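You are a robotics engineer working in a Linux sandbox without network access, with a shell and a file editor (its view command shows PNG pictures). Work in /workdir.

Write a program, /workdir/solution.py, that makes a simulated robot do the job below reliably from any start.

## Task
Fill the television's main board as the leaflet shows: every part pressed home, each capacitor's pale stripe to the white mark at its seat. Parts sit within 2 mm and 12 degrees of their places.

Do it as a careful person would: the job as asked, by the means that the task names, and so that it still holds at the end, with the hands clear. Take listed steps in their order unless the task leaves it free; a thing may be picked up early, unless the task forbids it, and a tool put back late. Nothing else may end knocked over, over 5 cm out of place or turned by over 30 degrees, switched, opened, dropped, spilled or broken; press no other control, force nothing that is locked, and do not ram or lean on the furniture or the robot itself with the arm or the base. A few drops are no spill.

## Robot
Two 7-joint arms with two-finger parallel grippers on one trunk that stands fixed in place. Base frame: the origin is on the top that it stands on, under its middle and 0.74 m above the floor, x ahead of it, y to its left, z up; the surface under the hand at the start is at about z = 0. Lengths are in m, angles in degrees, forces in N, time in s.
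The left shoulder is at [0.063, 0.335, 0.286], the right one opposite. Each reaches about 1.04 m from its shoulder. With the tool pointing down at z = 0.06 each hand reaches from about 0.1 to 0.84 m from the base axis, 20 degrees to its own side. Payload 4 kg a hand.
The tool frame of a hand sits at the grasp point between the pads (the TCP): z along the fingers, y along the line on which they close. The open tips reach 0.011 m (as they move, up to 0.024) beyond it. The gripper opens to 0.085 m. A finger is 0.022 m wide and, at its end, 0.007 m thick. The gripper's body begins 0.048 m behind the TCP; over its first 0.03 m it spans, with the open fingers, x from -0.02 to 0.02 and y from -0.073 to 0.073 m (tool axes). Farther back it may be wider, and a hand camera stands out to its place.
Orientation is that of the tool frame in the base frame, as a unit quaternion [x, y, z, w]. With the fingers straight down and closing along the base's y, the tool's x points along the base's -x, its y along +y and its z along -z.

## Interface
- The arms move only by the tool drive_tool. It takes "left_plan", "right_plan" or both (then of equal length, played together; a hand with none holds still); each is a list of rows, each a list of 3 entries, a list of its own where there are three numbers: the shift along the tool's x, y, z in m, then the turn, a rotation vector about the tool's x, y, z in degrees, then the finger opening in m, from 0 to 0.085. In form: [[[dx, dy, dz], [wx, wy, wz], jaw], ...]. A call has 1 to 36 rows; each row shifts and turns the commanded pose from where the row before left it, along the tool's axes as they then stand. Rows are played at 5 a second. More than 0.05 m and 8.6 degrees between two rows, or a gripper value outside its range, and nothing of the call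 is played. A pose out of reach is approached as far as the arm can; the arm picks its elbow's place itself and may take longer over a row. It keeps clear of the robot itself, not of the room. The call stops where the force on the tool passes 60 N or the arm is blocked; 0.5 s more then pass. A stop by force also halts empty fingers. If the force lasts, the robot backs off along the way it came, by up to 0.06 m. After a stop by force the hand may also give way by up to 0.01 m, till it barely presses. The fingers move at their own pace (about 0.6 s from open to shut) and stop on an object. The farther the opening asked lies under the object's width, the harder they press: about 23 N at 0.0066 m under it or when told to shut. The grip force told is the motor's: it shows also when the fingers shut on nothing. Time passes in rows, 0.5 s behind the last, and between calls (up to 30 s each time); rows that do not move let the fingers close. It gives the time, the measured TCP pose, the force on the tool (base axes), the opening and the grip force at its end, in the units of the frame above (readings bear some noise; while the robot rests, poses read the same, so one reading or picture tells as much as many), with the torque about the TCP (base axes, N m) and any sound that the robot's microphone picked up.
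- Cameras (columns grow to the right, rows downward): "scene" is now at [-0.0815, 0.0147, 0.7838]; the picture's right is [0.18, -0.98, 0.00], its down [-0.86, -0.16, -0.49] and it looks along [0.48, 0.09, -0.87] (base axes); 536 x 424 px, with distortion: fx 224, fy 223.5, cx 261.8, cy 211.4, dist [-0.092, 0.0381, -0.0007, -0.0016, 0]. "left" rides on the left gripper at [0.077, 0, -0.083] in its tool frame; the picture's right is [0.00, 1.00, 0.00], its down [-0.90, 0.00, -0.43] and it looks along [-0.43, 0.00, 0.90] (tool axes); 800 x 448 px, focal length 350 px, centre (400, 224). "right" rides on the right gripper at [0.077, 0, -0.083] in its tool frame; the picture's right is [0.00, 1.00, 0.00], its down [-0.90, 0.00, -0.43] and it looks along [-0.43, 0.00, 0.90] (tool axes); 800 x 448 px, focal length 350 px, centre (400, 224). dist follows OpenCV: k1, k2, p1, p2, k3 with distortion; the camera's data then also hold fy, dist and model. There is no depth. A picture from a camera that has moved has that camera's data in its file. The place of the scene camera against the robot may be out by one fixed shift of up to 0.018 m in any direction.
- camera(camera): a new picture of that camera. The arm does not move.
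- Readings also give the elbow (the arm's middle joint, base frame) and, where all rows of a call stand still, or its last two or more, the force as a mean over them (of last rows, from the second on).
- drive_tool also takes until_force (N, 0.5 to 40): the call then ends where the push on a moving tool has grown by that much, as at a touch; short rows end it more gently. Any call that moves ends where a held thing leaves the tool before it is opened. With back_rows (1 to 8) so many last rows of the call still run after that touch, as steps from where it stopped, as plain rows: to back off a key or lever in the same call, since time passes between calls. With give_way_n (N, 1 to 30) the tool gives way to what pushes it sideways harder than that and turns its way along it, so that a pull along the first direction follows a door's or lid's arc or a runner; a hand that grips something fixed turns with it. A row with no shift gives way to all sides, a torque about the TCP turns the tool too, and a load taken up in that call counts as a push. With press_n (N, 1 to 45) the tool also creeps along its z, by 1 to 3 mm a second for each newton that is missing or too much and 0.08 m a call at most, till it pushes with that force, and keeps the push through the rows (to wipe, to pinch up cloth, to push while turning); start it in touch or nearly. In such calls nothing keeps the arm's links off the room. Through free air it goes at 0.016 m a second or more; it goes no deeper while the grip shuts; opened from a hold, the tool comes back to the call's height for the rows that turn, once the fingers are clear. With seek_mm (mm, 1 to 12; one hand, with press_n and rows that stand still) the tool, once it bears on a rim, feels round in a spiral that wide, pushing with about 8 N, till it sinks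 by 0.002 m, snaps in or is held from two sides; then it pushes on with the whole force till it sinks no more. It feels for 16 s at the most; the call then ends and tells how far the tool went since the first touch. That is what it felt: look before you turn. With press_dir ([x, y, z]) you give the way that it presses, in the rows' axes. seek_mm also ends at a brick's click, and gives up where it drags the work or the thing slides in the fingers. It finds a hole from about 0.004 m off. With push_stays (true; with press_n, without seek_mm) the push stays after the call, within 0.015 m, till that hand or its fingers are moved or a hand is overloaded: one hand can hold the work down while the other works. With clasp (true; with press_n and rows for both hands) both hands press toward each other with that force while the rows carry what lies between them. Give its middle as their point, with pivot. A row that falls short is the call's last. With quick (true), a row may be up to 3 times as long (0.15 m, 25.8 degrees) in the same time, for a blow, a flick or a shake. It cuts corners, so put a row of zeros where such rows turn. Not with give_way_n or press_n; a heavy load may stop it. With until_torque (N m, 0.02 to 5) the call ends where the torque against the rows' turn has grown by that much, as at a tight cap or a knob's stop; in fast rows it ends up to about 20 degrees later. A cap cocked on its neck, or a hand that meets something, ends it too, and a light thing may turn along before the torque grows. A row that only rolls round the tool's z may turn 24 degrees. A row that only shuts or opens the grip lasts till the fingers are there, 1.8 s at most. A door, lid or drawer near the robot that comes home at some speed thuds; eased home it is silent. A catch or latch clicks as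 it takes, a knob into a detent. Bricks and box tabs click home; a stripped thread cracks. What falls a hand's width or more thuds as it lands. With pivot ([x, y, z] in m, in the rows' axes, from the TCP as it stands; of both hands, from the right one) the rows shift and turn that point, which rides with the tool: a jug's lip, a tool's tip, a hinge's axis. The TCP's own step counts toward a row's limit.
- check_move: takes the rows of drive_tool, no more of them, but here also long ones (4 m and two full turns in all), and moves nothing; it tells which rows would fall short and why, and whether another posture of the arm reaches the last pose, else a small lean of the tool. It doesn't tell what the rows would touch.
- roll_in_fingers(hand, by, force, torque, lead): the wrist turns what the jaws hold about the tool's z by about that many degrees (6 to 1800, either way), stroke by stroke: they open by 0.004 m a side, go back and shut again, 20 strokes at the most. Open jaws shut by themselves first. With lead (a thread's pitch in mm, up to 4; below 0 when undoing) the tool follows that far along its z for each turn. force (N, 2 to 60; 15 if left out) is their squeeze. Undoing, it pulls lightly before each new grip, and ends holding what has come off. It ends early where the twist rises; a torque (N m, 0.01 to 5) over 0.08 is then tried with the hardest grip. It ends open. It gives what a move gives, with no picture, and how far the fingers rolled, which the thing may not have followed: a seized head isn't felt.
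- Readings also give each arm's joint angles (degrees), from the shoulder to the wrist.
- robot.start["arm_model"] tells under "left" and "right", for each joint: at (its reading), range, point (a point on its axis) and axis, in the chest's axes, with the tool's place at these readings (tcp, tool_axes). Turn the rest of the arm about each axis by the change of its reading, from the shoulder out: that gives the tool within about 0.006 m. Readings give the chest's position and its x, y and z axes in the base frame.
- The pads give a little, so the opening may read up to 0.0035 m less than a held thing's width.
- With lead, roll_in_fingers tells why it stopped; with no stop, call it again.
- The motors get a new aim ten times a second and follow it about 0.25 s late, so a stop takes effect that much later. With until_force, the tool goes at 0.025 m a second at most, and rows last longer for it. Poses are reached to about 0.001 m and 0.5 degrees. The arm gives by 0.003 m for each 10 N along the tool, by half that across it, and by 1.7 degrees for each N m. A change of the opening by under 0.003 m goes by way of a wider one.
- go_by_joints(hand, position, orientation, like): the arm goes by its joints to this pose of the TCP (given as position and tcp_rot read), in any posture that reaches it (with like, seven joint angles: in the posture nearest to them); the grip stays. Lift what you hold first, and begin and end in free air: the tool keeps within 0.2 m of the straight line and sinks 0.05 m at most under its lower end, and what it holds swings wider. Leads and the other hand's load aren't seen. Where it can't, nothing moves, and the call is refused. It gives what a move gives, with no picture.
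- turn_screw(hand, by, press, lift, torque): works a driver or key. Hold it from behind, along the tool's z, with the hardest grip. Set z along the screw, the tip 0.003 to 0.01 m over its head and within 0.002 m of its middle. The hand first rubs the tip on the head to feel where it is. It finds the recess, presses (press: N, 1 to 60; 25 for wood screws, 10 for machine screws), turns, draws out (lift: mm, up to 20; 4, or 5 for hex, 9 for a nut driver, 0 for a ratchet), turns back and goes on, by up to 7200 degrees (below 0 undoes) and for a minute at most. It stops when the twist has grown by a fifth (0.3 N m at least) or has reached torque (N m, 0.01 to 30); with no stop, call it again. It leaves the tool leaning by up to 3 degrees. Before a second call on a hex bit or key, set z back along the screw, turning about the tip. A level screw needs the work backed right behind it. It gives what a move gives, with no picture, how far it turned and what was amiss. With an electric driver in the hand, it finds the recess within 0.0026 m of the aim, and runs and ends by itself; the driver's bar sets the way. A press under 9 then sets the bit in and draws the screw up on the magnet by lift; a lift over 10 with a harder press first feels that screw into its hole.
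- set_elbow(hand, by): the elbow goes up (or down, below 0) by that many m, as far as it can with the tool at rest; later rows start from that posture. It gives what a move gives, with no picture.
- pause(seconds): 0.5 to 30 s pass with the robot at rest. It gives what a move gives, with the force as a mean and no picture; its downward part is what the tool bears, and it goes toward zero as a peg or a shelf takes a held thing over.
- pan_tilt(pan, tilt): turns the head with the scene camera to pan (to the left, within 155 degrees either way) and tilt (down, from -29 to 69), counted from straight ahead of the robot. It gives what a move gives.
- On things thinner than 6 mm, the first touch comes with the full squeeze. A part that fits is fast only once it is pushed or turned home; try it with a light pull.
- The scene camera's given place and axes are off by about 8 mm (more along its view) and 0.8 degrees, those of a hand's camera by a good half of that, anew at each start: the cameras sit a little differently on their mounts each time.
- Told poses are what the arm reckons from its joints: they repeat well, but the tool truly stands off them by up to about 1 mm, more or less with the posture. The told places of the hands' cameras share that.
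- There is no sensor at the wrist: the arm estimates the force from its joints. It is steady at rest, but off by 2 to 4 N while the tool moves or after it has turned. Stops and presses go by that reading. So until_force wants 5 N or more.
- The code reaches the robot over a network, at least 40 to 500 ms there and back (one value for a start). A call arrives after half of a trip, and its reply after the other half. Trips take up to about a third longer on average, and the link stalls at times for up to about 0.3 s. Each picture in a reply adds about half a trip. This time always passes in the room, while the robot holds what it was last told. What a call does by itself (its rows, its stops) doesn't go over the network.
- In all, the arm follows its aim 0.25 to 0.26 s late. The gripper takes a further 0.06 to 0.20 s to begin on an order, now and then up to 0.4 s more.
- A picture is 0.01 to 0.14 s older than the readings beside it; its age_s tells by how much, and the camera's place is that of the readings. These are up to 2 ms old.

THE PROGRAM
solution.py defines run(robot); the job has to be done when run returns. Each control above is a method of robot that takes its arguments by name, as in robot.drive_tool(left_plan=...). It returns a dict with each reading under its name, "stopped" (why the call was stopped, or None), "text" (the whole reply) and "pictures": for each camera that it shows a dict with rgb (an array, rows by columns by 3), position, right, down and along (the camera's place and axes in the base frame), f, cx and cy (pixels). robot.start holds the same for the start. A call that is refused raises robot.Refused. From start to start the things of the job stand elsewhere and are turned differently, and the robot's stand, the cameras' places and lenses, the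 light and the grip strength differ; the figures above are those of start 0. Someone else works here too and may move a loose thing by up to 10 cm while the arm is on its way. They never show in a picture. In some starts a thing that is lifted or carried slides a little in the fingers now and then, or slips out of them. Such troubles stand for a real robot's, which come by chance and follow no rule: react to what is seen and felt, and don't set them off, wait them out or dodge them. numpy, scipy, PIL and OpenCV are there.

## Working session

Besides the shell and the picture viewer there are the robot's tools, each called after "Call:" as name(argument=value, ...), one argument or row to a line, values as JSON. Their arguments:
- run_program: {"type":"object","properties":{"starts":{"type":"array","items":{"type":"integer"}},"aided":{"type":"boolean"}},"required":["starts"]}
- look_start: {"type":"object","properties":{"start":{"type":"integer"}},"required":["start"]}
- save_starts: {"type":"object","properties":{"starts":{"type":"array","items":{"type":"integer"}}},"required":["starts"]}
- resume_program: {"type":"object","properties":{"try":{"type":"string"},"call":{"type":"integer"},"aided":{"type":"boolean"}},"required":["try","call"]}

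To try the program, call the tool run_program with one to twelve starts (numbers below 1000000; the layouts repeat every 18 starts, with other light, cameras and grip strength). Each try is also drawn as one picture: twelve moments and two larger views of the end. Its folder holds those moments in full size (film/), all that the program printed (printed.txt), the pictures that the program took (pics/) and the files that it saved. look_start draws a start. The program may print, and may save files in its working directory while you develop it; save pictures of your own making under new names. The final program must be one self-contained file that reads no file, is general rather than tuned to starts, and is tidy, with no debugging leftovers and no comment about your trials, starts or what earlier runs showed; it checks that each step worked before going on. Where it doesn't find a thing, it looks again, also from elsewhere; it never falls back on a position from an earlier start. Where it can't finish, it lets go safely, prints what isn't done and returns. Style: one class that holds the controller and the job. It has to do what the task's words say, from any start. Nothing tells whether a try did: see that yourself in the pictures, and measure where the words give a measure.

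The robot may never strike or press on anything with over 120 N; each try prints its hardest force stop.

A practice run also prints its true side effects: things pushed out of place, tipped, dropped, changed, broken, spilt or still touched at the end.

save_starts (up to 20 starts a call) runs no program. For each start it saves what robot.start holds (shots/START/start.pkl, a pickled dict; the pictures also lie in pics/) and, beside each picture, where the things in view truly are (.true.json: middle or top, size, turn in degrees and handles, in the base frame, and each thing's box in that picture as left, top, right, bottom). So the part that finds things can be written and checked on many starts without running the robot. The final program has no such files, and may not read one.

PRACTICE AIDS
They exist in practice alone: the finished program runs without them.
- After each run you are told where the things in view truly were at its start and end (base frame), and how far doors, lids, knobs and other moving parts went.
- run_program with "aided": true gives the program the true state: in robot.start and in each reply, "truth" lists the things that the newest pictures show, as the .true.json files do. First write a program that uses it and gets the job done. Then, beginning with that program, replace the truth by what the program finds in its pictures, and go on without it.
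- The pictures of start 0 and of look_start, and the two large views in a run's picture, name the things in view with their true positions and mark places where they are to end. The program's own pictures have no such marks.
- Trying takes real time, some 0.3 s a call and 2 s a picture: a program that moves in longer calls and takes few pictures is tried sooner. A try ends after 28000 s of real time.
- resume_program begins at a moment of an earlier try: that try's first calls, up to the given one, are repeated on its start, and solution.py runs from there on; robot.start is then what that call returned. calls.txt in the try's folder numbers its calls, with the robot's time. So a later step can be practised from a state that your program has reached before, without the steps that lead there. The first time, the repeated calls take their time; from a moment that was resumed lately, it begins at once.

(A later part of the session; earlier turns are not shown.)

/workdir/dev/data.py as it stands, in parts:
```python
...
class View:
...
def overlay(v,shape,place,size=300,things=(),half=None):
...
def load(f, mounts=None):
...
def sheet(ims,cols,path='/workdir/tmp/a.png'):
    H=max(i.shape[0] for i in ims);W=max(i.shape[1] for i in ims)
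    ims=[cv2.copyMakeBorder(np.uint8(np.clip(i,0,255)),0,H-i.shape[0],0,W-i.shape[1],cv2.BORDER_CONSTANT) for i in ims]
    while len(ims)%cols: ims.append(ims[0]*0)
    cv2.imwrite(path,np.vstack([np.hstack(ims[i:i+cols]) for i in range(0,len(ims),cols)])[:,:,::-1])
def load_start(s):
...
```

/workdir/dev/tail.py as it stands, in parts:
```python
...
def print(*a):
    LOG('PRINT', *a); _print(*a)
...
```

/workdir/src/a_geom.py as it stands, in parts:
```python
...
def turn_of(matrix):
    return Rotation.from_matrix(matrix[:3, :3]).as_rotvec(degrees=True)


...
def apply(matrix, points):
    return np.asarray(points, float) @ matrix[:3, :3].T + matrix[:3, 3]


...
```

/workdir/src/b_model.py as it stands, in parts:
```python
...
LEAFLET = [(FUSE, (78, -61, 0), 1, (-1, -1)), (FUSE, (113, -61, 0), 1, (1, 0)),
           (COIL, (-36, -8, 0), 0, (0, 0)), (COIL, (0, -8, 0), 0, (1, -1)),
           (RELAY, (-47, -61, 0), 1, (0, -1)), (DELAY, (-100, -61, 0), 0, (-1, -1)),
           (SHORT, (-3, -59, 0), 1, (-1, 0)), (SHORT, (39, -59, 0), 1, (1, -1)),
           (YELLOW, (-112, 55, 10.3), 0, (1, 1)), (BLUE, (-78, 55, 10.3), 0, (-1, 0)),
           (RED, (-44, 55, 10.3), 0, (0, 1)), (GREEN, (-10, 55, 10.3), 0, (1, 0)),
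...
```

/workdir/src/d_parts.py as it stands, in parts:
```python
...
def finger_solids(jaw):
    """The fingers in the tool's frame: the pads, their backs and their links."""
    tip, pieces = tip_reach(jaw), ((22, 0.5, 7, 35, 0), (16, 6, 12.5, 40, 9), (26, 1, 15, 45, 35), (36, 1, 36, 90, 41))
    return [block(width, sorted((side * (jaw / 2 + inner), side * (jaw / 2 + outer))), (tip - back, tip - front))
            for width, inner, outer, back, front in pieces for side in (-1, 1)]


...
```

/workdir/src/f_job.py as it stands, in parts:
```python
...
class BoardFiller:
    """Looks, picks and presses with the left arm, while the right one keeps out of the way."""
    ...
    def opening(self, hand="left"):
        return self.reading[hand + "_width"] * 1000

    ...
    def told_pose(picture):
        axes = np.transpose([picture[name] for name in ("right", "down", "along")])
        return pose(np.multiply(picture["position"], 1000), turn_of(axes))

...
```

```bash
cd /workdir; cut -c1-260 runs/009_start10/log.txt | grep -v "^#.* check" | head -90; grep check runs/009_start10/log.txt | head -5;  grep check runs/009_start10/log.txt | tail -2
```

```text
#1 2.40 drive {'right_plan': 8} [373.6 268.7 325.2] F [-0.9, -0.7, 0.5] w 85.30 0.10 q7 132.10
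#2 5.90 drive {'left_plan': 11} [294.6  84.1 152.5] F [0.9, -3.5, -0.1] w 85.30 0.00 q7 151.70
#3 picture 0
#4 13.80 drive {'left_plan': 36} [283.1  50.4 136.7] F [-1.7, 5.0, 0.2] w 85.30 0.00 q7 -92.60 left hand out of reach, approached as far as the arm can: row 29 (row 29: joint 1 at its end (1 is at the shou
#5 14.60 drive {'left_plan': 4} [284.4  49.5 137.7] F [-1.7, 3.9, 0.3] w 85.30 0.00 q7 -93.40 left hand out of reach, approached as far as the arm can: row 1 (row 1: joint 1 at its end (1 is at the should
#6 picture 1
#7 16.00 drive {'left_plan': 7} [287.5  50.3 137.8] F [-3.0, 4.1, 1.2] w 85.30 0.00 q7 -93.50 left hand out of reach, approached as far as the arm can: row 1 (row 1: joint 1 at its end (1 is at the should
#8 picture 2
#9 18.40 drive {'left_plan': 6} [301.   60.2 135.5] F [-2.3, 4.3, 0.6] w 85.30 0.00 q7 -40.90
#10 picture 3
mount [   1.08   -0.68    0.11   -0.14   -0.34   -0.48  302.34   58.31   18.18 -138.3    -0.02    0.02    0.33   -0.04   -0.     -0.28    0.06   -0.02    0.09    0.     -0.     -0.11] [30, 27, 28, 29] 0.17
#11 20.70 drive {'left_plan': 7} [346.5   9.3 252.2] F [-1.3, 3.5, 0.8] w 0.00 27.20 q7 -31.40 left hand out of reach, approached as far as the arm can: row 4 (row 4: joint 1 at its end (1 is at the should
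#12 picture 4
stand [0.33, 0.33, 0.31, 0.31, 0.37, 0.4, 0.64, 0.37] [  98.36 -137.53   11.68] -134.50
stand [0.44, 0.36, 0.64, 0.35] [504.21 253.3   11.68] -138.75
PRINT fuse carrier: it is out of the arm's reach
PRINT fuse carrier: it is out of the arm's reach
PRINT fuse carrier: it is out of the arm's reach
PRINT fuse carrier: it is out of the arm's reach
PRINT fuse carrier: it is out of the arm's reach
PRINT fuse carrier: it is out of the arm's reach
#44 28.60 drive {'left_plan': 9} [504.1 253.4 112.1] F [-3.0, 4.8, 2.2] w 29.90 0.00 q7 -12.60
#45 picture 5
see coil can [-0.62  1.13  0.  ] [0.   0.   0.12] 0.64
#46 32.60 drive {'left_plan': 16, 'until_force': 8} [505.4 252.1  41. ] F [1.2, 0.8, -1.1] w 29.90 0.10 q7 -16.50
#47 33.90 drive {'left_plan': 1} [505.4 252.2  41. ] F [1.3, 0.6, -0.8] w 14.00 33.70 q7 -16.50
#48 36.20 drive {'left_plan': 9} [324.7  87.6 122.8] F [1.2, 0.7, -0.4] w 14.00 33.80 q7 -49.60
#49 picture 6
  true load [0.19 1.14 1.61] yaw 0.16 tilt 0
load [-0.    0.88  0.83] [0. 0. 0.] 0.60
board [302.27  58.43] -138.27 21718 0.88
#50 40.20 drive {'left_plan': 14, 'until_force': 8} [324.5  88.4  58.7] F [-0.6, -0.9, 0.6] w 14.00 33.50 q7 -57.50
#51 41.90 drive {'left_plan': 6, 'until_force': 6} [324.3  88.1  53.2] F [-0.4, -1.2, -0.6] w 14.00 33.70 q7 -59.10 stopped in row 5 (left hand): the force on the tool changed by as much as was asked; the commanded pose now li
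#52 43.50 drive {'left_plan': 5, 'press_n': 15} [324.   87.8  47.4] F [-4.1, 0.4, 13.4] w 14.00 33.90 q7 -59.90 heard: snap
press 15 {} [1.09 0.07 0.73]
#53 45.00 drive {'left_plan': 1} [324.1  87.8  47.4] F [-0.4, 0.8, 0.8] w 22.00 0.10 q7 -60.00
#54 46.40 drive {'left_plan': 4} [325.2  88.7 108.3] F [0.6, 0.8, -0.9] w 22.00 0.10 q7 -53.00
#55 picture 7
board [302.35  58.48] -138.30 21024 0.88
see coil can [ 0.  -0.   0.5] [ 0.  0. -0.] 0.58
#57 49.10 drive {'left_plan': 7} [409.9 261.  113.2] F [-0.6, -0.6, 0.0] w 29.90 0.00 q7 -24.70
#58 picture 8
see coil can [-1.09  0.63  0.  ] [ 0.    0.   -0.31] 0.60
#59 53.10 drive {'left_plan': 16, 'until_force': 8} [410.9 260.6  40.9] F [2.2, -0.9, 0.0] w 29.90 0.20 q7 -31.40
#60 54.10 drive {'left_plan': 1} [410.8 260.8  40.9] F [1.6, -0.6, -0.5] w 14.00 33.50 q7 -31.10
#61 57.20 drive {'left_plan': 9} [297.   65.3 122.4] F [-0.4, -0.8, -0.9] w 14.00 34.10 q7 -62.10
#62 picture 9
  true load [0.29 0.32 1.92] yaw 0.52 tilt 0
load [-0.    0.96  1.  ] [-0.  0. -0.] 0.60
board [302.16  58.51] -138.28 20979 0.90
#63 58.50 drive {'left_plan': 14, 'until_force': 8} [297.1  65.4 122.5] F [0.2, 0.1, 0.1] w 14.00 33.90 q7 -62.10 left hand out of reach, approached as far as the arm can: row 1 (row 1: joint 1 at its end (1 is at the should
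#64 60.10 drive {'left_plan': 32, 'until_force': 6} [297.9  66.7 113.8] F [-0.1, 1.1, 1.7] w 14.00 33.70 q7 -62.10 left hand out of reach, approached as far as the arm can: row 5 (row 5: joint 1 at its end (1 is at the should
#65 61.10 drive {'left_plan': 5, 'press_n': 15} [299.5  66.5 108.4] F [0.0, 0.6, 1.9] w 14.00 34.30 q7 -62.30 left hand out of reach, approached as far as the arm can: row 2 (row 2: joint 1 at its end (1 is at the should
press 15 {} [-2.36  0.42 62.  ]
#66 62.40 drive {'left_plan': 3} [298.5  67.  123.3] F [-0.5, 1.3, 0.3] w 14.00 34.00 q7 -60.50
#67 picture 10
load [-4.67  0.15  0.  ] [-0. -0. -0.] 0.26
#68 64.00 drive {'left_plan': 4} [294.8  67.2 176.4] F [1.1, 1.3, 0.9] w 14.00 33.60 q7 -55.90
#69 picture 11
board [302.21  58.71] -138.31 22420 0.90
#70 67.90 drive {'left_plan': 13, 'until_force': 8} [296.1  68.4 114.7] F [-0.4, -1.8, 0.2] w 14.00 34.10 q7 -62.40
#71 68.90 drive {'left_plan': 6, 'until_force': 6} [294.3  70.4 112. ] F [-0.6, 0.5, 0.4] w 14.00 33.50 q7 -63.90 left hand out of reach, approached as far as the arm can: row 2 (row 2: joint 1 at its end (1 is at the should
#72 69.70 drive {'left_plan': 5, 'press_n': 15} [295.8  69.4 108.3] F [-0.3, 0.5, 0.2] w 14.00 33.80 q7 -64.00 left hand out of reach, approached as far as the arm can: row 1 (row 1: joint 1 at its end (1 is at the should
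press 15 {} [-0.85 -0.19  6.41]
#73 70.90 drive {'left_plan': 3} [294.6  70.1 123.2] F [-0.7, 1.0, -1.0] w 14.00 33.80 q7 -62.90
#74 picture 12
load [-3.92  0.06 -0.  ] [ 0. -0. -0.] 0.28
#75 72.50 drive {'left_plan': 4} [292.2  72.2 177.1] F [0.9, 0.5, -0.2] w 14.00 33.90 q7 -58.80
#76 picture 13
board [302.35  58.26] -138.31 22168 0.90
#77 76.50 drive {'left_plan': 14, 'until_force': 8} [292.2  71.3 113.8] F [-0.2, 1.0, 0.9] w 14.00 33.60 q7 -65.30
#78 77.90 drive {'left_plan': 6, 'until_force': 6} [292.7  71.8 107.6] F [1.2, -0.1, -0.9] w 14.00 33.90 q7 -63.50 left hand out of reach, approached as far as the arm can: row 4 (row 4: joint 1 at its end (1 is at the should
#79 78.90 drive {'left_plan': 5, 'press_n': 15} [293.9  71.5 102.4] F [0.6, -0.2, -1.0] w 14.00 34.20 q7 -63.70 left hand out of reach, approached as far as the arm can: row 2 (row 2: joint 1 at its end (1 is at the should
press 15 {} [-1.05  1.01  0.66]
#80 79.70 drive {'left_plan': 5, 'press_n': 26} [296.2  71.5 100.7] F [0.1, -0.2, -1.5] w 14.00 33.50 q7 -64.40 left hand out of reach, approached as far as the arm can: row 1 (row 1: joint 1 at its end (1 is at the should
press 26 {} [-2.77  2.54 -1.04]
#81 80.50 drive {'left_plan': 5, 'press_n': 34} [296.9  71.5  98.8] F [0.5, -0.7, -1.7] w 14.00 33.40 q7 -64.40 left hand out of reach, approached as far as the arm can: row 1 (row 1: joint 1 at its end (1 is at the should
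press 34 {} [-3.29  3.01 -2.94]
#82 81.70 drive {'left_plan': 3} [296.   71.6 112.9] F [0.4, -0.2, -3.1] w 14.00 34.30 q7 -63.20
#83 picture 14
load [ 0.2 -0.6  0. ] [ 0. -0. -0.] 0.30
#84 83.30 drive {'left_plan': 4} [292.2  69.9 171.2] F [0.1, 0.6, -1.5] w 14.00 33.50 q7 -58.00
#85 picture 15
board [302.25  58.73] -138.29 21988 0.92
#86 87.80 drive {'left_plan': 14, 'until_force': 8} [294.   71.2 109. ] F [0.0, -1.0, -0.1] w 14.00 33.00 q7 -64.00
#87 88.80 drive {'left_plan': 7, 'until_force': 6} [291.2  72.5 107.5] F [1.2, 0.4, 1.1] w 14.00 33.60 q7 -64.10 left hand out of reach, approached as far as the arm can: row 2 (row 2: joint 1 at its end (1 is at the should
#88 89.80 drive {'left_plan': 5, 'press_n': 15} [292.4  72.5 103.3] F [2.4, 0.2, 0.2] w 14.00 33.60 q7 -64.40 left hand out of reach, approached as far as the arm can: row 2 (row 2: joint 1 at its end (1 is at the should
press 15 {} [-0.63 -0.52  7.45]
#89 91.00 drive {'left_plan': 3} [291.1  72.5 117.5] F [0.4, 1.2, -0.8] w 14.00 33.40 q7 -62.70
#90 picture 16
#13 check left hand would fall short: row 1, 2, 3 (row 1: joint 1 at its end (1 is at the shoulder); short by 0.137 m and 7.0 degrees; another posture of the arm reaches the last pose)
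#14 check left hand would fall short: row 1, 2, 3 (row 1: joint 1 at its end (1 is at the shoulder); short by 0.123 m and 7.0 degrees; another posture of the arm reaches the last pose)
#15 check left hand would fall short: row 1, 2, 3 (row 1: joint 1 at its end (1 is at the shoulder); short by 0.137 m and 10.0 degrees; another posture of the arm reaches the last pose)
#16 check left hand would fall short: row 1, 2, 3 (row 1: joint 1 at its end (1 is at the shoulder); short by 0.096 m and 7.0 degrees; no clear posture reaches the last pose from here; it does with the tool turned by [-10.0, 10.0, -6.0] degrees about the base axes)
#17 check left hand would fall short: row 1, 2, 3 (row 1: joint 1 at its end (1 is at the shoulder); short by 0.137 m and 15.0 degrees; another posture of the arm reaches the last pose)
#41 check left hand would fall short: row 1, 2, 3 (row 1: joint 1 at its end (1 is at the shoulder); short by 0.183 m and 11.0 degrees; another posture of the arm reaches the last pose)
#42 check left hand would fall short: row 1, 2, 3 (row 1: joint 1 at its end (1 is at the shoulder); short by 0.182 m and 15.0 degrees; no clear posture reaches the last pose from here; it does with the tool turned by [-11.0, -11.0, 0.0] degrees about the base axes)
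```

```bash
cd /workdir && grep -v "^#[0-9]* [0-9p]" runs/009_start2/log.txt | grep -v "^board" | cut -c1-200
```

```text
mount [   3.14    1.5    -3.67    0.24    0.2    -0.08  292.38   87.14   19.52 -137.15    0.03    0.      0.23   -0.01    0.01   -0.11    0.      0.06    0.01   -0.02   -0.07   -0.09] [30, 27, 30, 29]
stand [0.33, 0.37, 0.32, 0.35, 0.45, 0.45, 0.66, 0.47] [ 111.41 -132.74   13.02] -136.75
stand [0.42, 0.36, 0.61, 0.35] [498.98 263.43  13.02] -135.00
see fuse carrier [0.16 0.   0.  ] [0.   0.   0.31] 0.59
  true load [-0.06 -2.38  0.78] yaw 0.13 tilt 0
load [-0.   -0.12 -2.5 ] [ 0.  0. -0.] 0.44
press 15 {} [ 0.07  0.73 -2.2 ]
see fuse carrier [ 0. -0.  0.] [ 0.  0. -0.] 0.62
see fuse carrier [ 0.12 -0.47  0.  ] [0.   0.   0.43] 0.61
  true load [-0.3  -0.68  0.68] yaw 0.29 tilt 0
load [-0.   -0.08 -3.83] [ 0.  0. -0.] 0.44
press 15 {} [ 0.22  0.1  -3.34]
see fuse carrier [0.  0.  0.2] [ 0.  0. -0.] 0.60
see coil can [-0.62 -0.16  0.  ] [0.   0.   0.16] 0.61
  true load [-0.4  -0.46 -0.42] yaw 1.13 tilt 0
load [ 0.   -0.08  2.5 ] [-0.  0. -0.] 0.62
press 15 {} [-0.22  0.22  2.7 ]
see coil can [0.  0.  0.2] [ 0.  0. -0.] 0.65
see coil can [-0.47 -0.31  0.  ] [0.   0.   1.09] 0.60
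  true load [ 0.15 -0.63  0.59] yaw 0.13 tilt 1
load [-0.    0.02  1.83] [-0.  0. -0.] 0.56
see coil can [0.  0.  1.6] [ 0.  0. -0.] 0.66
see relay [ 0.16 -0.47  0.  ] [0. 0. 0.] 0.70
  true load [ 0.36 -0.67 -0.57] yaw 0.29 tilt 1
load [-0.    0.16  0.67] [-0. -0.  0.] 0.61
press 15 {} [-0.02 -0.39  1.36]
see relay [-0. -0.  0.] [ 0.  0. -0.] 0.68
see delay line [-0.78 -0.16  0.  ] [0. 0. 0.] 0.69
  true load [-0.18  0.07  0.88] yaw 0.04 tilt 1
load [0.   0.08 1.  ] [ 0. -0.  0.] 0.63
press 15 {} [-0.68  1.27  7.6 ]
  true load [ 0.08 -0.11 -0.42] yaw 0.55 tilt 0
load [ 1.   -0.01 -0.  ] [-0.  0. -0.] 0.64
  true load [-0.36 -0.32  0.18] yaw 0.08 tilt 1
press 15 {} [ 0.18 -0.79  0.4 ]
see delay line [ 0.    0.   -0.77] [ 0.  0. -0.] 0.70
see short capacitor [-0.2  -0.27  0.  ] [0.   0.   1.52] 0.62
  true load [ 0.49  0.49 -1.02] yaw -1.71 tilt 1
load [-0.   -0.26  1.17] [ 0.  0. -0.] 0.57
press 15 {} [-0.02 -0.57  2.87]
see short capacitor [0.  0.  1.2] [ 0.  0. -0.] 0.62
see short capacitor [-0.63 -0.16  0.  ] [0.   0.   1.25] 0.62
  true load [ 0.45  0.51 -0.31] yaw -1.56 tilt 1
load [0.   0.24 1.46] [-0.  0.  0.] 0.57
press 15 {} [-0.05 -0.5   1.66]
see short capacitor [0.  0.  0.8] [ 0.  0. -0.] 0.62
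see yellow signal card [-0.31 -0.    0.  ] [0.   0.   0.78] 0.68
  true load [-0.76 -0.76  0.23] yaw 0.18 tilt 0
load [ 0.   -0.17  3.04] [-0. -0. -0.] 0.60
press 15 {} [-0.29  0.36  8.34]
  true load [-0.26 -0.53 -2.37] yaw 0.18 tilt 0
load [ 0.1  -0.08  0.  ] [ 0. -0. -0.] 0.58
  true load [-0.64 -1.23 -3.37] yaw 0.18 tilt 0
press 15 {} [0.08 0.3  3.3 ]
see yellow signal card [ 0.   0.  -0.6] [0. 0. 0.] 0.58
see blue signal card [ 0.16 -0.47  0.  ] [0.   0.   0.47] 0.73
  true load [-1.48 -1.23 -0.07] yaw 0.03 tilt 0
load [ 0.   -0.24  1.62] [-0. -0.  0.] 0.57
press 15 {} [0.14 0.54 1.82]
see blue signal card [-0.  -0.  -1.2] [0. 0. 0.] 0.64
see red signal card [-0.08 -0.35  0.  ] [0.   0.   0.43] 0.71
  true load [-0.8  -0.78  0.13] yaw 0.39 tilt 0
load [0.   0.08 1.13] [-0.  0.  0.] 0.59
press 15 {} [0.49 0.28 1.43]
see red signal card [ 0.   0.  -1.3] [ 0.  0. -0.] 0.58
see green signal card [ 0.47 -0.59  0.  ] [0.   0.   0.62] 0.67
  true load [-0.9  -0.46  0.64] yaw 0.18 tilt 0
load [0.   0.   0.67] [ 0. -0.  0.] 0.54
press 15 {} [0.17 0.06 0.97]
see green signal card [-0.   0.  -0.6] [0. 0. 0.] 0.55
see tall capacitor [-0.59  0.43  0.  ] [0.   0.   0.98] 0.63
  true load [ 0.26 -0.3  -0.12] yaw -1.71 tilt 0
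load [ 0.   -0.18  1.33] [ 0. -0.  0.] 0.58
press 15 {} [-0.01 -1.06  2.94]
see tall capacitor [-0. -0.  1.] [0. 0. 0.] 0.61
see tall capacitor [-0.2   0.43  0.  ] [0.   0.   1.09] 0.63
  true load [ 0.46 -0.2  -0.31] yaw -0.96 tilt 0
load [ 0.   -0.24  0.67] [ 0.  0. -0.] 0.63
press 15 {} [ 0.22 -0.61  0.97]
see tall capacitor [0.  0.  0.5] [ 0.  0. -0.] 0.61
see heat sink [ 0.31 -0.9   0.  ] [0.   0.   0.55] 0.67
load [0.   0.03 2.  ] [0. 0. 0.] 0.48
press 15 {} [0.15 0.36 2.4 ]
see heat sink [-0.   -0.    0.02] [0. 0. 0.] 0.67
see tuner can [ 0.31 -0.94  0.  ] [ 0.    0.   -0.31] 0.56
  true load [-0.18 -0.16 -0.02] yaw 0.18 tilt 0
load [ 0.   -0.12  1.  ] [-0. -0. -0.] 0.56
press 15 {} [-0.15 -1.01  1.4 ]
see tuner can [ 0.   0.  -0.4] [ 0.  0. -0.] 0.56
see line transformer [-0.16 -0.08  0.  ] [ 0.    0.   -0.16] 0.62
load [-0.    0.04  0.83] [-0. -0.  0.] 0.52
press 15 {} [-0.97 -0.85  1.53]
see line transformer [ 0.  0. -1.] [ 0.  0. -0.] 0.61
```

```bash
cd /workdir && python3 - <<'EOF'
import pickle
for s in range(18):
    d=pickle.load(open(f'shots/{s}/start.pkl','rb'))
    print(s,d['left_joint angles'],d['left_elbow'],d['right_joint angles'],d['right_elbow'])
D=pickle.load(open('runs/009_start2/shots.pkl','rb'))
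for s in D['shots'][:62:2]: r=s['reading'];print(s['n'],r['left_position'],r['left_joint angles'],r['left_elbow'])
print(r['right_joint angles'],r['right_elbow'])
EOF
sed -n '/#12 /,/#42 /p' runs/009_start2/log.txt | cut -c1-170; grep check runs/009_start2/log.txt; grep "out of reach" runs/009_start2/log.txt | head
```

```text
0 [29.4, 23.6, 63.6, 98.9, -22.2, 71.5, -140.4] [0.216, 0.2521, 0.6691] [41.7, 18.5, -3.6, 81.9, 1.2, 79.7, 134.7] [0.1632, -0.2461, 0.6851]
1 [24.9, 15.8, 56.3, 88.0, -13.2, 83.3, -148.1] [0.1721, 0.2869, 0.6889] [47.2, 23.1, -0.2, 82.4, 0.1, 74.5, 132.6] [0.1761, -0.213, 0.673]
2 [21.2, 13.3, 54.0, 93.0, -10.9, 79.2, -145.8] [0.1581, 0.3011, 0.6939] [48.3, 20.6, 2.5, 73.1, -0.9, 86.3, 134.1] [0.163, -0.2229, 0.68]
3 [17.2, 20.4, 53.6, 97.1, -17.2, 71.3, -139.7] [0.2068, 0.2931, 0.6779] [37.6, 19.4, -8.2, 89.1, 2.8, 71.9, 133.9] [0.1732, -0.2501, 0.6831]
4 [22.7, 19.1, 57.0, 99.5, -16.9, 70.6, -141.4] [0.1951, 0.283, 0.682] [40.1, 18.1, -4.7, 84.9, 1.5, 77.0, 135.0] [0.163, -0.25, 0.6858]
5 [34.4, 28.1, 70.1, 91.1, -26.8, 79.7, -141.6] [0.2331, 0.2231, 0.6541] [43.5, 22.0, -2.5, 89.0, 1.0, 69.0, 133.8] [0.178, -0.2259, 0.6761]
6 [26.5, 16.4, 61.9, 95.6, -14.8, 77.0, -142.2] [0.1751, 0.2831, 0.688] [41.0, 19.4, -5.1, 83.9, 1.7, 76.7, 133.8] [0.169, -0.243, 0.6829]
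7 [9.1, 19.1, 38.5, 79.8, -11.8, 85.2, -151.2] [0.2011, 0.3141, 0.682] [44.1, 17.7, 0.1, 79.0, 0.0, 83.2, 135.9] [0.1561, -0.2451, 0.687]
8 [13.3, 13.4, 39.7, 90.0, -8.6, 79.8, -152.9] [0.16, 0.313, 0.694] [41.5, 19.0, -3.9, 84.7, 1.3, 76.4, 134.6] [0.1661, -0.2438, 0.6839]
9 [28.5, 25.0, 58.2, 97.3, -22.5, 70.4, -145.0] [0.225, 0.25, 0.665] [38.0, 18.7, -7.5, 87.7, 2.5, 73.7, 134.2] [0.1692, -0.252, 0.685]
10 [118.6, -30.0, 75.1, 102.9, 29.0, 86.0, 132.1] [0.1671, 0.505, 0.653] [33.9, 15.4, -10.2, 84.2, 2.7, 80.6, 135.8] [0.155, -0.2729, 0.6921]
11 [3.9, 15.2, 34.6, 94.0, -9.0, 73.6, -147.7] [0.1741, 0.329, 0.6909] [40.7, 20.1, -5.0, 88.1, 1.8, 71.9, 134.0] [0.1729, -0.2402, 0.6809]
12 [107.5, -35.9, 73.2, 96.6, 34.3, 94.3, 144.9] [0.1419, 0.5569, 0.6301] [21.8, 27.8, -20.6, 81.6, 10.0, 72.4, 136.8] [0.243, -0.263, 0.659]
13 [30.3, 28.2, 63.8, 90.9, -25.8, 77.1, -143.2] [0.241, 0.2349, 0.6541] [38.6, 16.9, -6.0, 82.9, 1.7, 80.3, 135.4] [0.158, -0.258, 0.689]
14 [-2.6, 21.1, 36.8, 77.0, -12.5, 85.9, -141.6] [0.214, 0.344, 0.677] [47.1, 22.9, -0.4, 82.0, 0.1, 75.1, 132.6] [0.1749, -0.214, 0.673]
15 [6.2, 32.5, 38.6, 73.7, -19.8, 80.4, -148.8] [0.2889, 0.3118, 0.6392] [46.7, 23.9, -1.1, 84.4, 0.5, 71.8, 132.1] [0.1809, -0.21, 0.671]
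16 [119.1, -41.4, 74.3, 94.9, 39.8, 96.5, 135.7] [0.2018, 0.564, 0.6062] [47.8, 19.8, 2.7, 74.7, -1.0, 85.6, 134.9] [0.16, -0.2279, 0.6821]
17 [19.7, 15.2, 46.9, 87.8, -11.2, 81.7, -152.3] [0.1711, 0.2983, 0.6908] [47.9, 20.5, 1.9, 72.9, -0.7, 86.6, 133.9] [0.163, -0.224, 0.6799]
3 [0.4359, 0.0995, 0.2598] [39.0, 20.4, 10.6, 90.4, -3.9, 69.7, -27.3] [0.178, 0.2412, 0.6801]
7 [0.2652, 0.0625, 0.1308] [86.8, 26.5, 19.0, 117.8, 19.6, 48.2, -126.3] [0.0759, 0.141, 0.661]
11 [0.2908, 0.0941, 0.1353] [5.5, 18.8, -43.1, 129.6, 18.0, 28.3, 11.2] [0.1922, 0.3249, 0.6861]
16 [0.1128, -0.0376, 0.1131] [55.9, 29.6, -35.3, 115.8, 25.1, 42.3, -59.7] [0.1801, 0.1639, 0.654]
26 [0.1935, 0.0791, 0.108] [32.4, 21.5, -36.8, 131.3, 23.7, 33.3, -40.3] [0.191, 0.2551, 0.679]
33 [0.1687, 0.0547, 0.1245] [37.4, 20.6, -38.5, 127.8, 20.8, 37.9, -43.6] [0.179, 0.248, 0.6809]
42 [0.4992, 0.2645, 0.114] [-13.0, 36.2, -32.4, 101.8, 24.8, 49.5, 14.1] [0.2982, 0.3919, 0.6269]
52 [0.3135, 0.1178, 0.108] [13.0, 26.1, -35.3, 123.3, 24.8, 37.6, -18.4] [0.2389, 0.296, 0.665]
59 [0.2865, 0.0928, 0.1234] [16.7, 23.9, -37.8, 122.9, 22.6, 39.6, -22.7] [0.2221, 0.2878, 0.672]
67 [0.0638, -0.0823, 0.1134] [81.6, 29.2, -10.7, 109.0, 7.7, 42.5, -139.5] [0.0949, 0.129, 0.6538]
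77 [0.2852, 0.1636, 0.1098] [31.3, 16.6, -5.9, 132.8, 3.4, 30.6, -83.0] [0.1651, 0.2729, 0.6891]
84 [0.3237, 0.1987, 0.1279] [21.8, 15.5, -5.4, 128.5, 2.6, 36.3, -72.1] [0.166, 0.2931, 0.691]
91 [0.3254, 0.2, 0.1287] [21.9, 15.3, -5.0, 128.6, 2.6, 36.1, -71.7] [0.1651, 0.294, 0.6922]
100 [0.1591, -0.0879, 0.1126] [72.8, 30.6, -5.3, 105.6, 4.0, 44.2, -123.3] [0.1279, 0.1271, 0.6481]
110 [0.2544, 0.1323, 0.1098] [42.8, 16.2, -2.9, 133.4, 1.6, 30.2, -89.6] [0.1489, 0.255, 0.6899]
117 [0.2238, 0.1035, 0.1293] [53.3, 13.4, -0.9, 131.2, 0.6, 35.4, -97.3] [0.123, 0.2549, 0.695]
126 [0.5006, 0.1687, 0.1129] [7.0, 36.2, -19.8, 97.3, 15.2, 49.4, 11.9] [0.3061, 0.306, 0.6271]
135 [0.4119, 0.1224, 0.095] [15.7, 32.2, -20.9, 110.4, 17.2, 40.4, 0.4] [0.2761, 0.276, 0.643]
143 [0.4121, 0.1227, 0.1081] [14.8, 30.8, -21.6, 109.6, 15.9, 42.4, 1.9] [0.268, 0.2811, 0.6481]
150 [0.3866, 0.0983, 0.1505] [17.9, 25.8, -23.6, 108.0, 13.2, 49.1, -1.2] [0.2339, 0.2801, 0.6659]
159 [0.5478, 0.2157, 0.1138] [0.4, 39.5, -20.9, 90.7, 16.8, 52.8, 17.9] [0.326, 0.334, 0.6119]
169 [0.3631, 0.0762, 0.1077] [23.1, 30.0, -23.4, 111.9, 17.7, 41.7, -9.8] [0.254, 0.254, 0.6509]
176 [0.3372, 0.0526, 0.1509] [25.3, 25.2, -26.4, 109.7, 14.5, 48.3, -12.0] [0.222, 0.2601, 0.6682]
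185 [0.1105, -0.1321, 0.1132] [85.0, 33.6, 2.0, 99.2, -1.4, 47.1, -125.8] [0.0861, 0.098, 0.6358]
195 [0.2505, 0.0568, 0.1102] [58.5, 21.4, 4.9, 123.6, -3.5, 35.3, -94.2] [0.1449, 0.2008, 0.677]
202 [0.2136, 0.0242, 0.1368] [68.0, 18.9, 6.3, 120.3, -3.3, 41.2, -102.5] [0.116, 0.205, 0.6841]
211 [0.5934, 0.2643, 0.1114] [-8.5, 45.1, -27.3, 82.2, 22.0, 58.2, 21.0] [0.3522, 0.38, 0.5849]
221 [0.3064, 0.0226, 0.1062] [30.5, 31.1, -28.7, 112.2, 21.5, 42.1, -24.6] [0.2481, 0.2259, 0.648]
228 [0.357, 0.1579, 0.1422] [24.5, 18.6, -6.7, 119.5, 3.1, 41.9, -75.9] [0.184, 0.2801, 0.6849]
237 [0.1092, -0.2269, 0.1137] [82.2, 44.0, -4.8, 78.0, 3.9, 58.0, -131.1] [0.1051, 0.0411, 0.5891]
247 [0.2602, -0.0204, 0.1143] [56.7, 27.7, -4.4, 110.8, 2.8, 41.5, -105.5] [0.172, 0.17, 0.659]
[29.9, -1.1, 5.9, 75.8, 0.1, 105.3, 155.9] [0.0559, -0.3391, 0.707]
#12 30.50 drive {'left_plan': 7} [368.2   4.4 332.2] F [5.0, -2.1, 3.7] w 0.00 16.10 q7 -12.40
#13 picture 5
stand [0.33, 0.37, 0.32, 0.35, 0.45, 0.45, 0.66, 0.47] [ 111.41 -132.74   13.02] -136.75
stand [0.42, 0.36, 0.61, 0.35] [498.98 263.43  13.02] -135.00
#15 36.50 drive {'left_plan': 9} [112.8 -37.6 113.1] F [4.9, -1.9, 3.5] w 26.70 0.00 q7 -59.70
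#16 picture 6
see fuse carrier [0.16 0.   0.  ] [0.   0.   0.31] 0.59
#17 41.20 drive {'left_plan': 15, 'until_force': 8} [113.1 -37.1  40.2] F [-2.0, 0.8, 0.3] w 26.70 0.10 q7 -66.80
#18 42.80 drive {'left_plan': 1} [113.1 -37.7  40.4] F [0.0, 0.8, -0.1] w 11.20 22.50 q7 -66.80
#19 45.20 drive {'left_plan': 7} [193.5  79.3 123.2] F [0.9, 0.4, 0.1] w 11.20 22.80 q7 -37.70
#20 picture 7
  true load [-0.06 -2.38  0.78] yaw 0.13 tilt 0
load [-0.   -0.12 -2.5 ] [ 0.  0. -0.] 0.44
board [292.54  87.19] -137.15 16581 0.94
#21 50.00 drive {'left_plan': 13, 'until_force': 8} [193.2  79.2  61.4] F [-1.3, -0.2, 3.4] w 10.80 22.50 q7 -50.00
#22 52.20 drive {'left_plan': 6, 'until_force': 6} [194.4  78.1  51.5] F [1.3, -0.6, -3.6] w 10.80 22.90 q7 -50.90 stopped in row 6 (left hand): the force on the tool cha
#23 54.10 drive {'left_plan': 5, 'press_n': 15} [194.1  78.3  47.2] F [2.0, 1.2, 13.6] w 10.80 22.70 q7 -51.70 heard: snap
press 15 {} [ 0.07  0.73 -2.2 ]
#24 55.90 drive {'left_plan': 1} [194.   78.4  47.2] F [-0.2, 0.9, -2.2] w 19.20 0.00 q7 -51.70
#25 57.60 drive {'left_plan': 4} [193.5  79.1 108. ] F [0.4, -1.2, -2.2] w 19.20 0.00 q7 -40.30
#26 picture 8
board [292.27  87.09] -137.14 15160 0.92
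see fuse carrier [ 0. -0.  0.] [ 0.  0. -0.] 0.62
#28 62.00 drive {'left_plan': 9} [  63.8 -178.3  114. ] F [2.8, 0.4, -1.0] w 27.20 0.10 q7 -63.50
#29 picture 9
see fuse carrier [ 0.12 -0.47  0.  ] [0.   0.   0.43] 0.61
#30 66.70 drive {'left_plan': 15, 'until_force': 8} [  63.4 -177.8   40.2] F [-1.1, 0.4, 0.9] w 27.20 0.00 q7 -66.80
#31 68.30 drive {'left_plan': 1} [  63.5 -178.    40.6] F [0.5, 0.7, 0.5] w 11.20 22.90 q7 -66.80
#32 71.00 drive {'left_plan': 9} [168.7  54.7 124.5] F [-2.1, -0.9, -1.2] w 11.20 22.80 q7 -43.60
#33 picture 10
  true load [-0.3  -0.68  0.68] yaw 0.29 tilt 0
load [-0.   -0.08 -3.83] [ 0.  0. -0.] 0.44
board [292.31  87.11] -137.14 14314 0.92
#34 75.60 drive {'left_plan': 13, 'until_force': 8} [168.8  54.   62.7] F [1.0, 2.1, 0.4] w 10.80 22.70 q7 -54.00
#35 77.80 drive {'left_plan': 6, 'until_force': 6} [168.7  54.1  52.9] F [-1.6, -1.3, -0.3] w 10.80 23.40 q7 -55.70 stopped in row 6 (left hand): the force on the tool ch
#36 79.80 drive {'left_plan': 5, 'press_n': 15} [168.2  54.3  47.6] F [-0.2, 3.6, 15.6] w 10.80 23.00 q7 -56.60 heard: snap
press 15 {} [ 0.22  0.1  -3.34]
#37 81.50 drive {'left_plan': 1} [168.2  54.3  47.6] F [0.7, 1.7, 3.7] w 19.20 0.10 q7 -56.50
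#38 83.30 drive {'left_plan': 4} [168.3  53.7 109.2] F [-0.4, -2.3, 0.2] w 19.20 0.00 q7 -46.00
#39 picture 11
board [292.16  87.2 ] -137.14 12680 0.91
see fuse carrier [0.  0.  0.2] [ 0.  0. -0.] 0.60
#41 88.10 drive {'left_plan': 11} [499.2 264.5 114. ] F [-1.2, 0.0, 0.1] w 30.00 0.10 q7 14.10
#42 picture 12
```

```bash
cd /workdir && cat >> dev/data.py <<'EOF'
def load2(run):
    D=pickle.load(open(f'/workdir/runs/{run}/shots.pkl','rb'));out=[]
    for s in D['shots']:
        p=s['pic'];j=BoardFiller.__new__(BoardFiller);j.__dict__.update(pickle.loads(s['job']));j.reading=s['reading'];j.printed=D['printed']
        told=BoardFiller.told_pose(p);h=s['cam']
        tool=told@inv(j.mount[h]) if h in j.mount else np.eye(4)
        for a,b in zip(j.parts,LEAFLET): a.kind=b[0]
        out.append(View(rgb8=cv2.imdecode(p['png'],1),told=told,camera=told@j.mount_error,tool=tool,focal=p['f'],centre=np.array([p['cx'],p['cy']])-.5,fingers=[(tool,finger_solids(j.opening()))],job=j,truth=s['truth'],n=s['n'],age=p.get('age_s')))
    return out
EOF
cat > tmp/t13.py <<'EOF'
exec(open('dev/data.py').read())
for r in ('009_start2','009_start10'):
  W=load2(r)
  print(W[0].job.mount['left'].round(4).tolist())
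  for v in W[4:16]:
    d=inv(v.job.tool())@v.tool
    print(v.n,d[:3,3],turn_of(d),v.age)
W=load2('009_start2');ims=[]
for v in W:
    if v.job.held and len(ims)<18: ims.append(overlay(v,v.job.held.kind,v.tool@v.job.hold,300))
sheet(ims,6)
EOF
python3 tmp/t13.py
```

```text
[[0.0007, -0.9025, -0.4308, 75.9996], [1.0, 0.0008, -0.0, -0.252], [0.0004, -0.4308, 0.9025, -82.0], [0.0, 0.0, 0.0, 1.0]]
11 [ 1.77 -0.35 -0.  ] [-0.05  0.    0.04] 0.109
13 [ 1.56 -0.29 -0.54] [0.02 0.08 0.02] 0.11
16 [ 1.84 -0.31 -0.05] [0.04 0.07 0.11] 0.117
20 [ 1.87 -0.13 -0.05] [-0.06  0.04 -0.02] 0.125
26 [ 2.11  0.02 -0.07] [-0.12 -0.01 -0.02] 0.113
29 [ 1.7  -0.27 -0.26] [-0.06  0.14 -0.05] 0.127
33 [ 2.17  0.27 -0.03] [-0.14  0.03  0.06] 0.106
39 [ 1.82 -0.02 -0.21] [-0.02 -0.12  0.1 ] 0.101
42 [ 1.74 -0.04 -0.05] [-0.02  0.03 -0.02] 0.099
46 [ 2.25 -0.36 -0.23] [-0.05  0.06 -0.04] 0.125
52 [2.02 0.18 0.2 ] [-0.06 -0.03  0.16] 0.115
55 [1.75 0.48 0.51] [ 0.    0.05 -0.06] 0.123
[[0.0003, -0.9026, -0.4304, 76.4352], [1.0, 0.0006, -0.0006, 0.9], [0.0008, -0.4304, 0.9026, -82.453], [0.0, 0.0, 0.0, 1.0]]
12 [-0.28 -1.81  0.46] [0.08 0.09 0.1 ] 0.055
45 [ 0.01 -1.91  0.44] [0.06 0.05 0.1 ] 0.044
49 [ 0.02 -1.62  0.85] [0.01 0.05 0.03] 0.039
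55 [-0.01 -1.94  0.41] [-0.04  0.08  0.07] 0.046
58 [-0.   -1.81  0.47] [ 0.08 -0.03  0.06] 0.023
62 [-0.02 -1.63  0.59] [-0.12  0.09  0.02] 0.039
67 [ 0.16 -1.86  0.57] [0.01 0.01 0.07] 0.029
69 [-0.42 -1.9   0.42] [0.02 0.11 0.02] 0.035
74 [ 0.01 -1.89  0.75] [0.03 0.06 0.02] 0.029
76 [ 0.33 -1.14  0.76] [-0.02  0.13  0.06] 0.025
83 [ 0.12 -1.91  0.35] [-0.09  0.04 -0.04] 0.03
85 [-0.3  -1.94  0.19] [-0.03  0.01  0.02] 0.056
```

View /workdir/tmp/a.png

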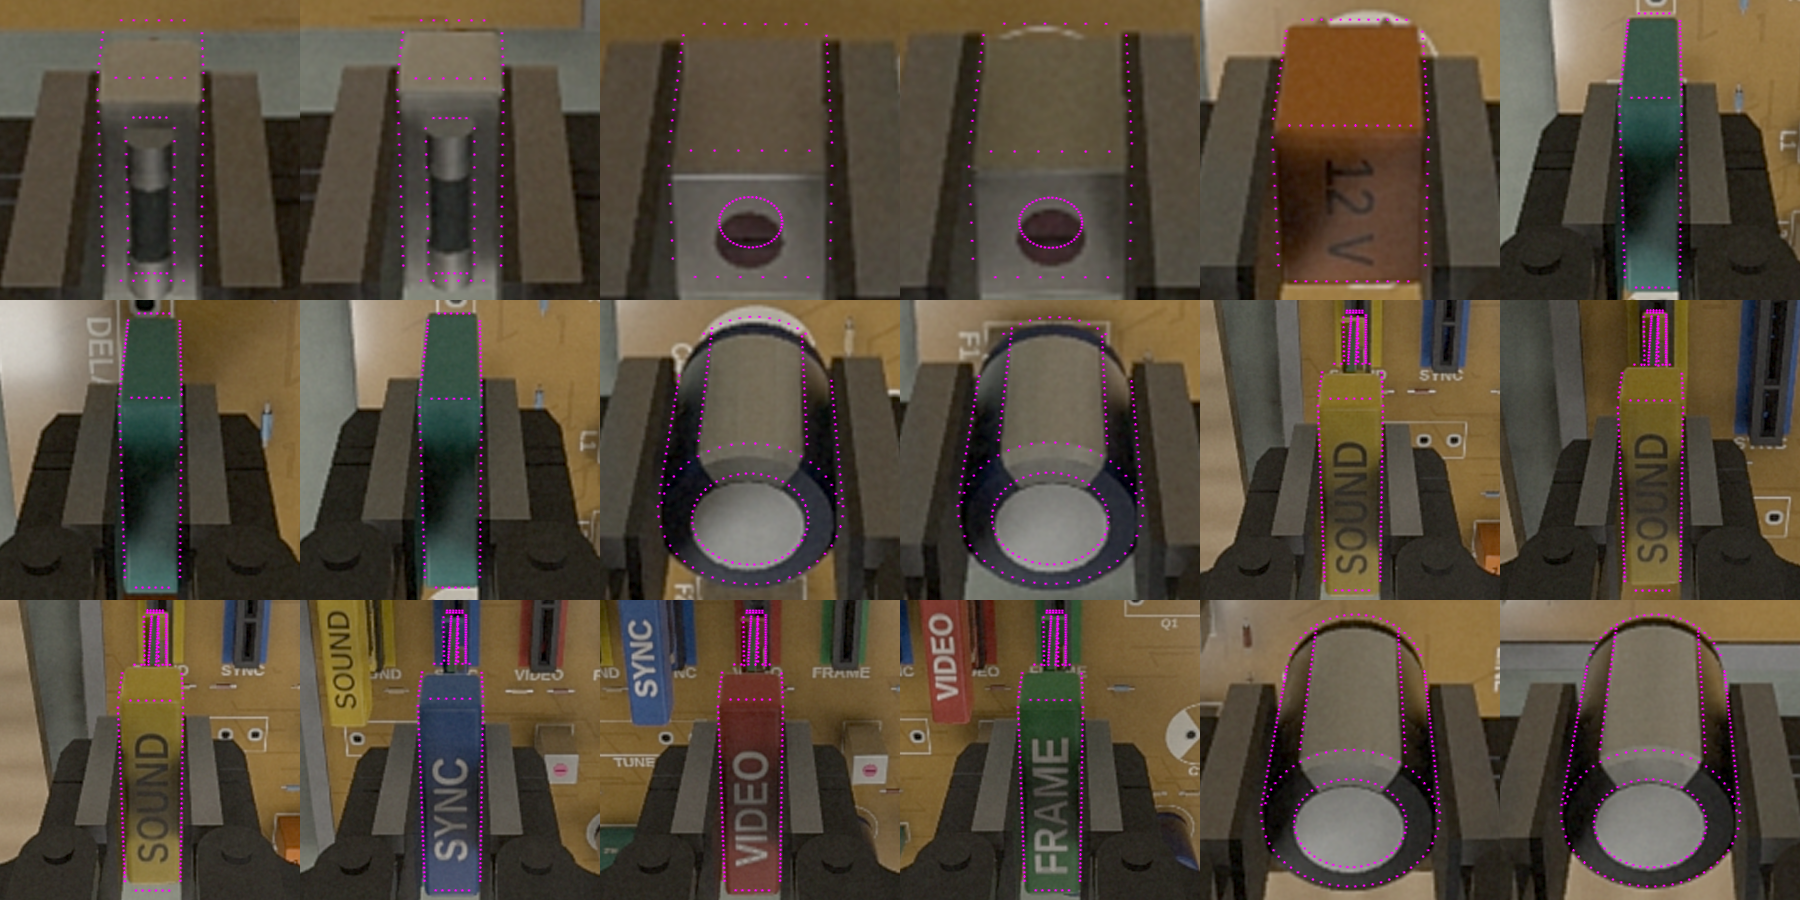

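```bash
cd /workdir && cat > tmp/t14.py <<'EOF'
exec(open('dev/data.py').read())
for r in ('009_start2','009_start10','008_start5','004_start5'):
  if r[2]=='9': W=load2(r);T=[v.job.tool() for v in W]
  else:
    try: W=load(f'runs/{r}/shots.pkl');W=[v for v in W if v.hand=='left'];T=[v.tool for v in W]
    except: continue
  A=np.vstack([np.c_[t[:3,:3],np.eye(3)] for t in T]);b=np.concatenate([v.told[:3,3]-t[:3,3] for v,t in zip(W,T)])
  x=np.linalg.lstsq(A,b)[0];print(r,x,(A@x-b).reshape(-1,3).std(0))
  print(np.mean([turn_of(inv(t)@v.told) for v,t in zip(W,T)],0), np.mean([(inv(t)@v.told)[:3,2] for v,t in zip(W,T)],0).round(4).tolist())
  if r=='009_start2':
    for v,t in list(zip(W,T))[:40]: print(v.n,t[:3,3],v.told[:3,3]-apply(t,x[:3]))
for s in range(18):
  print(s,[(inv(v.tool)@v.told)[:3,3] for v in load_start(s)])
EOF
python3 tmp/t14.py | sed 's/array//g'
```

```text
009_start2 [ 76.86   0.01 -81.89   0.95  -0.53   0.22] [0.23 0.26 0.24]
[-20.   -20.    88.38] [-0.4306, -0.0001, 0.9026]
3 [435.9  99.5 259.8] [0.58 0.03 0.57]
5 [282.7 116.1 151.8] [ 1.27 -0.53  0.47]
7 [265.2  62.5 130.8] [ 0.77 -0.51  0.2 ]
9 [318.2  89.3 122.4] [ 0.78 -0.61  0.23]
11 [290.8  94.1 135.3] [ 0.86 -0.64  0.28]
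13 [368.2   4.4 332.2] [ 0.77 -0.1   0.76]
16 [112.8 -37.6 113.1] [ 0.87 -0.39  0.26]
20 [193.5  79.3 123.2] [ 1.02 -0.36  0.21]
26 [193.5  79.1 108. ] [ 1.17 -0.63  0.17]
29 [  63.8 -178.3  114. ] [ 0.93 -0.01  0.56]
33 [168.7  54.7 124.5] [ 0.95 -0.86  0.18]
39 [168.3  53.7 109.2] [ 0.9  -0.7   0.17]
42 [499.2 264.5 114. ] [ 0.84 -0.34  0.2 ]
46 [312.8 117.6 124.3] [ 1.44 -0.45  0.42]
52 [313.5 117.8 108. ] [ 0.78 -0.91 -0.12]
55 [404.7 265.7 113. ] [ 0.48 -0.69 -0.32]
59 [286.5  92.8 123.4] [ 1.02 -0.55  0.05]
64 [287.   93.7 115.9] [ 1.1  -0.62 -0.2 ]
67 [ 63.8 -82.3 113.4] [ 0.87 -0.49  0.46]
71 [285.4 163.4 124. ] [ 0.66 -0.67  0.16]
77 [285.2 163.6 109.8] [ 0.66 -0.47  0.33]
80 [497.7 357.8 112.9] [ 1.24 -0.54  0.36]
84 [323.7 198.7 127.9] [ 1.38 -0.43  0.55]
89 [324.8 199.   66.3] [ 0.98 -0.02  0.2 ]
91 [325.4 200.  128.7] [ 0.76 -0.46 -0.13]
97 [325.3 200.4 108.1] [ 0.67 -0.5   0.26]
100 [159.1 -87.9 112.6] [ 1.29 -0.11  0.46]
104 [254.9 132.6 127.7] [ 0.87 -0.77 -0.13]
110 [254.4 132.3 109.8] [ 0.95 -0.92  0.14]
113 [  17.6 -129.   113.7] [ 1.18 -0.45  0.6 ]
117 [223.8 103.5 129.3] [ 0.83 -0.71  0.07]
123 [223.9 103.2 108.8] [ 0.85 -0.68  0.31]
126 [500.6 168.7 112.9] [ 0.62 -0.55  0.34]
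130 [411.8 122.  150.6] [ 1.03 -0.67  0.08]
135 [411.9 122.4  95. ] [ 1.13 -0.47  0.48]
137 [412.1 122.5 148. ] [ 0.93 -0.47 -0.12]
143 [412.1 122.7 108.1] [ 0.93 -0.62  0.29]
146 [546.4 310.1 112.9] [ 0.47 -1.34  0.21]
150 [386.6  98.3 150.5] [ 1.67 -0.09  0.26]
156 [386.8  99.5 108.9] [ 1.05 -0.81  0.05]
009_start10 [ 77.1    0.04 -83.41   0.2    1.15  -1.32] [0.18 0.18 0.19]
[-19.91 -19.98  88.4 ] [-0.4294, -0.0008, 0.9031]
008_start5 [ 76.86   0.06 -83.72   0.72  -0.3   -1.34] [0.26 0.32 0.33]
[-19.95 -20.01  88.45] [-0.4301, -0.0008, 0.9028]
0 [([ 77.67,   0.64, -82.34]), ([ 76.9,  -0.2, -82.3])]
1 [([ 77.8,  -0.2, -82.3]), ([ 76.4,   0. , -82. ])]
2 [([ 76.  ,  -0.25, -82.  ]), ([ 76.9,   0.2, -81.9])]
3 [([ 76.2,   0.3, -82.5]), ([ 77.36,   0.15, -82.45])]
4 [([ 76.34,   0.1 , -82.45]), ([ 77.04,   0.06, -82.45])]
5 [([ 75.84,  -0.3 , -82.25]), ([ 77.  ,   0.25, -82.5 ])]
6 [([ 75.9,   0. , -82.2]), ([ 77.1,   0.4, -82.2])]
7 [([ 77.5,  -0.6, -82.3]), ([ 76.7,   0.1, -82.4])]
8 [([ 76.3,   0.6, -82.3]), ([ 77.1 ,  -0.11, -82.2 ])]
9 [([ 75.8 ,  -0.21, -81.8 ]), ([ 77.4,   0.2, -81.9])]
10 [([ 76.44,   0.9 , -82.45]), ([ 77.2,  -0.2, -82.1])]
11 [([ 76.7 ,   0.79, -82.2 ]), ([ 77.1,  -0.1, -82.1])]
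12 [([ 77.54,   0.26, -82.26]), ([ 76.7 ,  -0.46, -82.3 ])]
13 [([ 77.7,  -0.3, -82. ]), ([ 76.7 ,   0.06, -82.2 ])]
14 [([ 77.5,   0.3, -82.2]), ([ 76.6,  -0.3, -82.1])]
15 [([ 77.6 ,  -0.24, -82.1 ]), ([ 76.46,  -0.22, -81.95])]
16 [([ 76.5,  -0.9, -82.3]), ([ 76.86,   0.35, -81.65])]
17 [([ 76.44,   0.  , -82.45]), ([ 77.  ,  -0.03, -82.5 ])]
```

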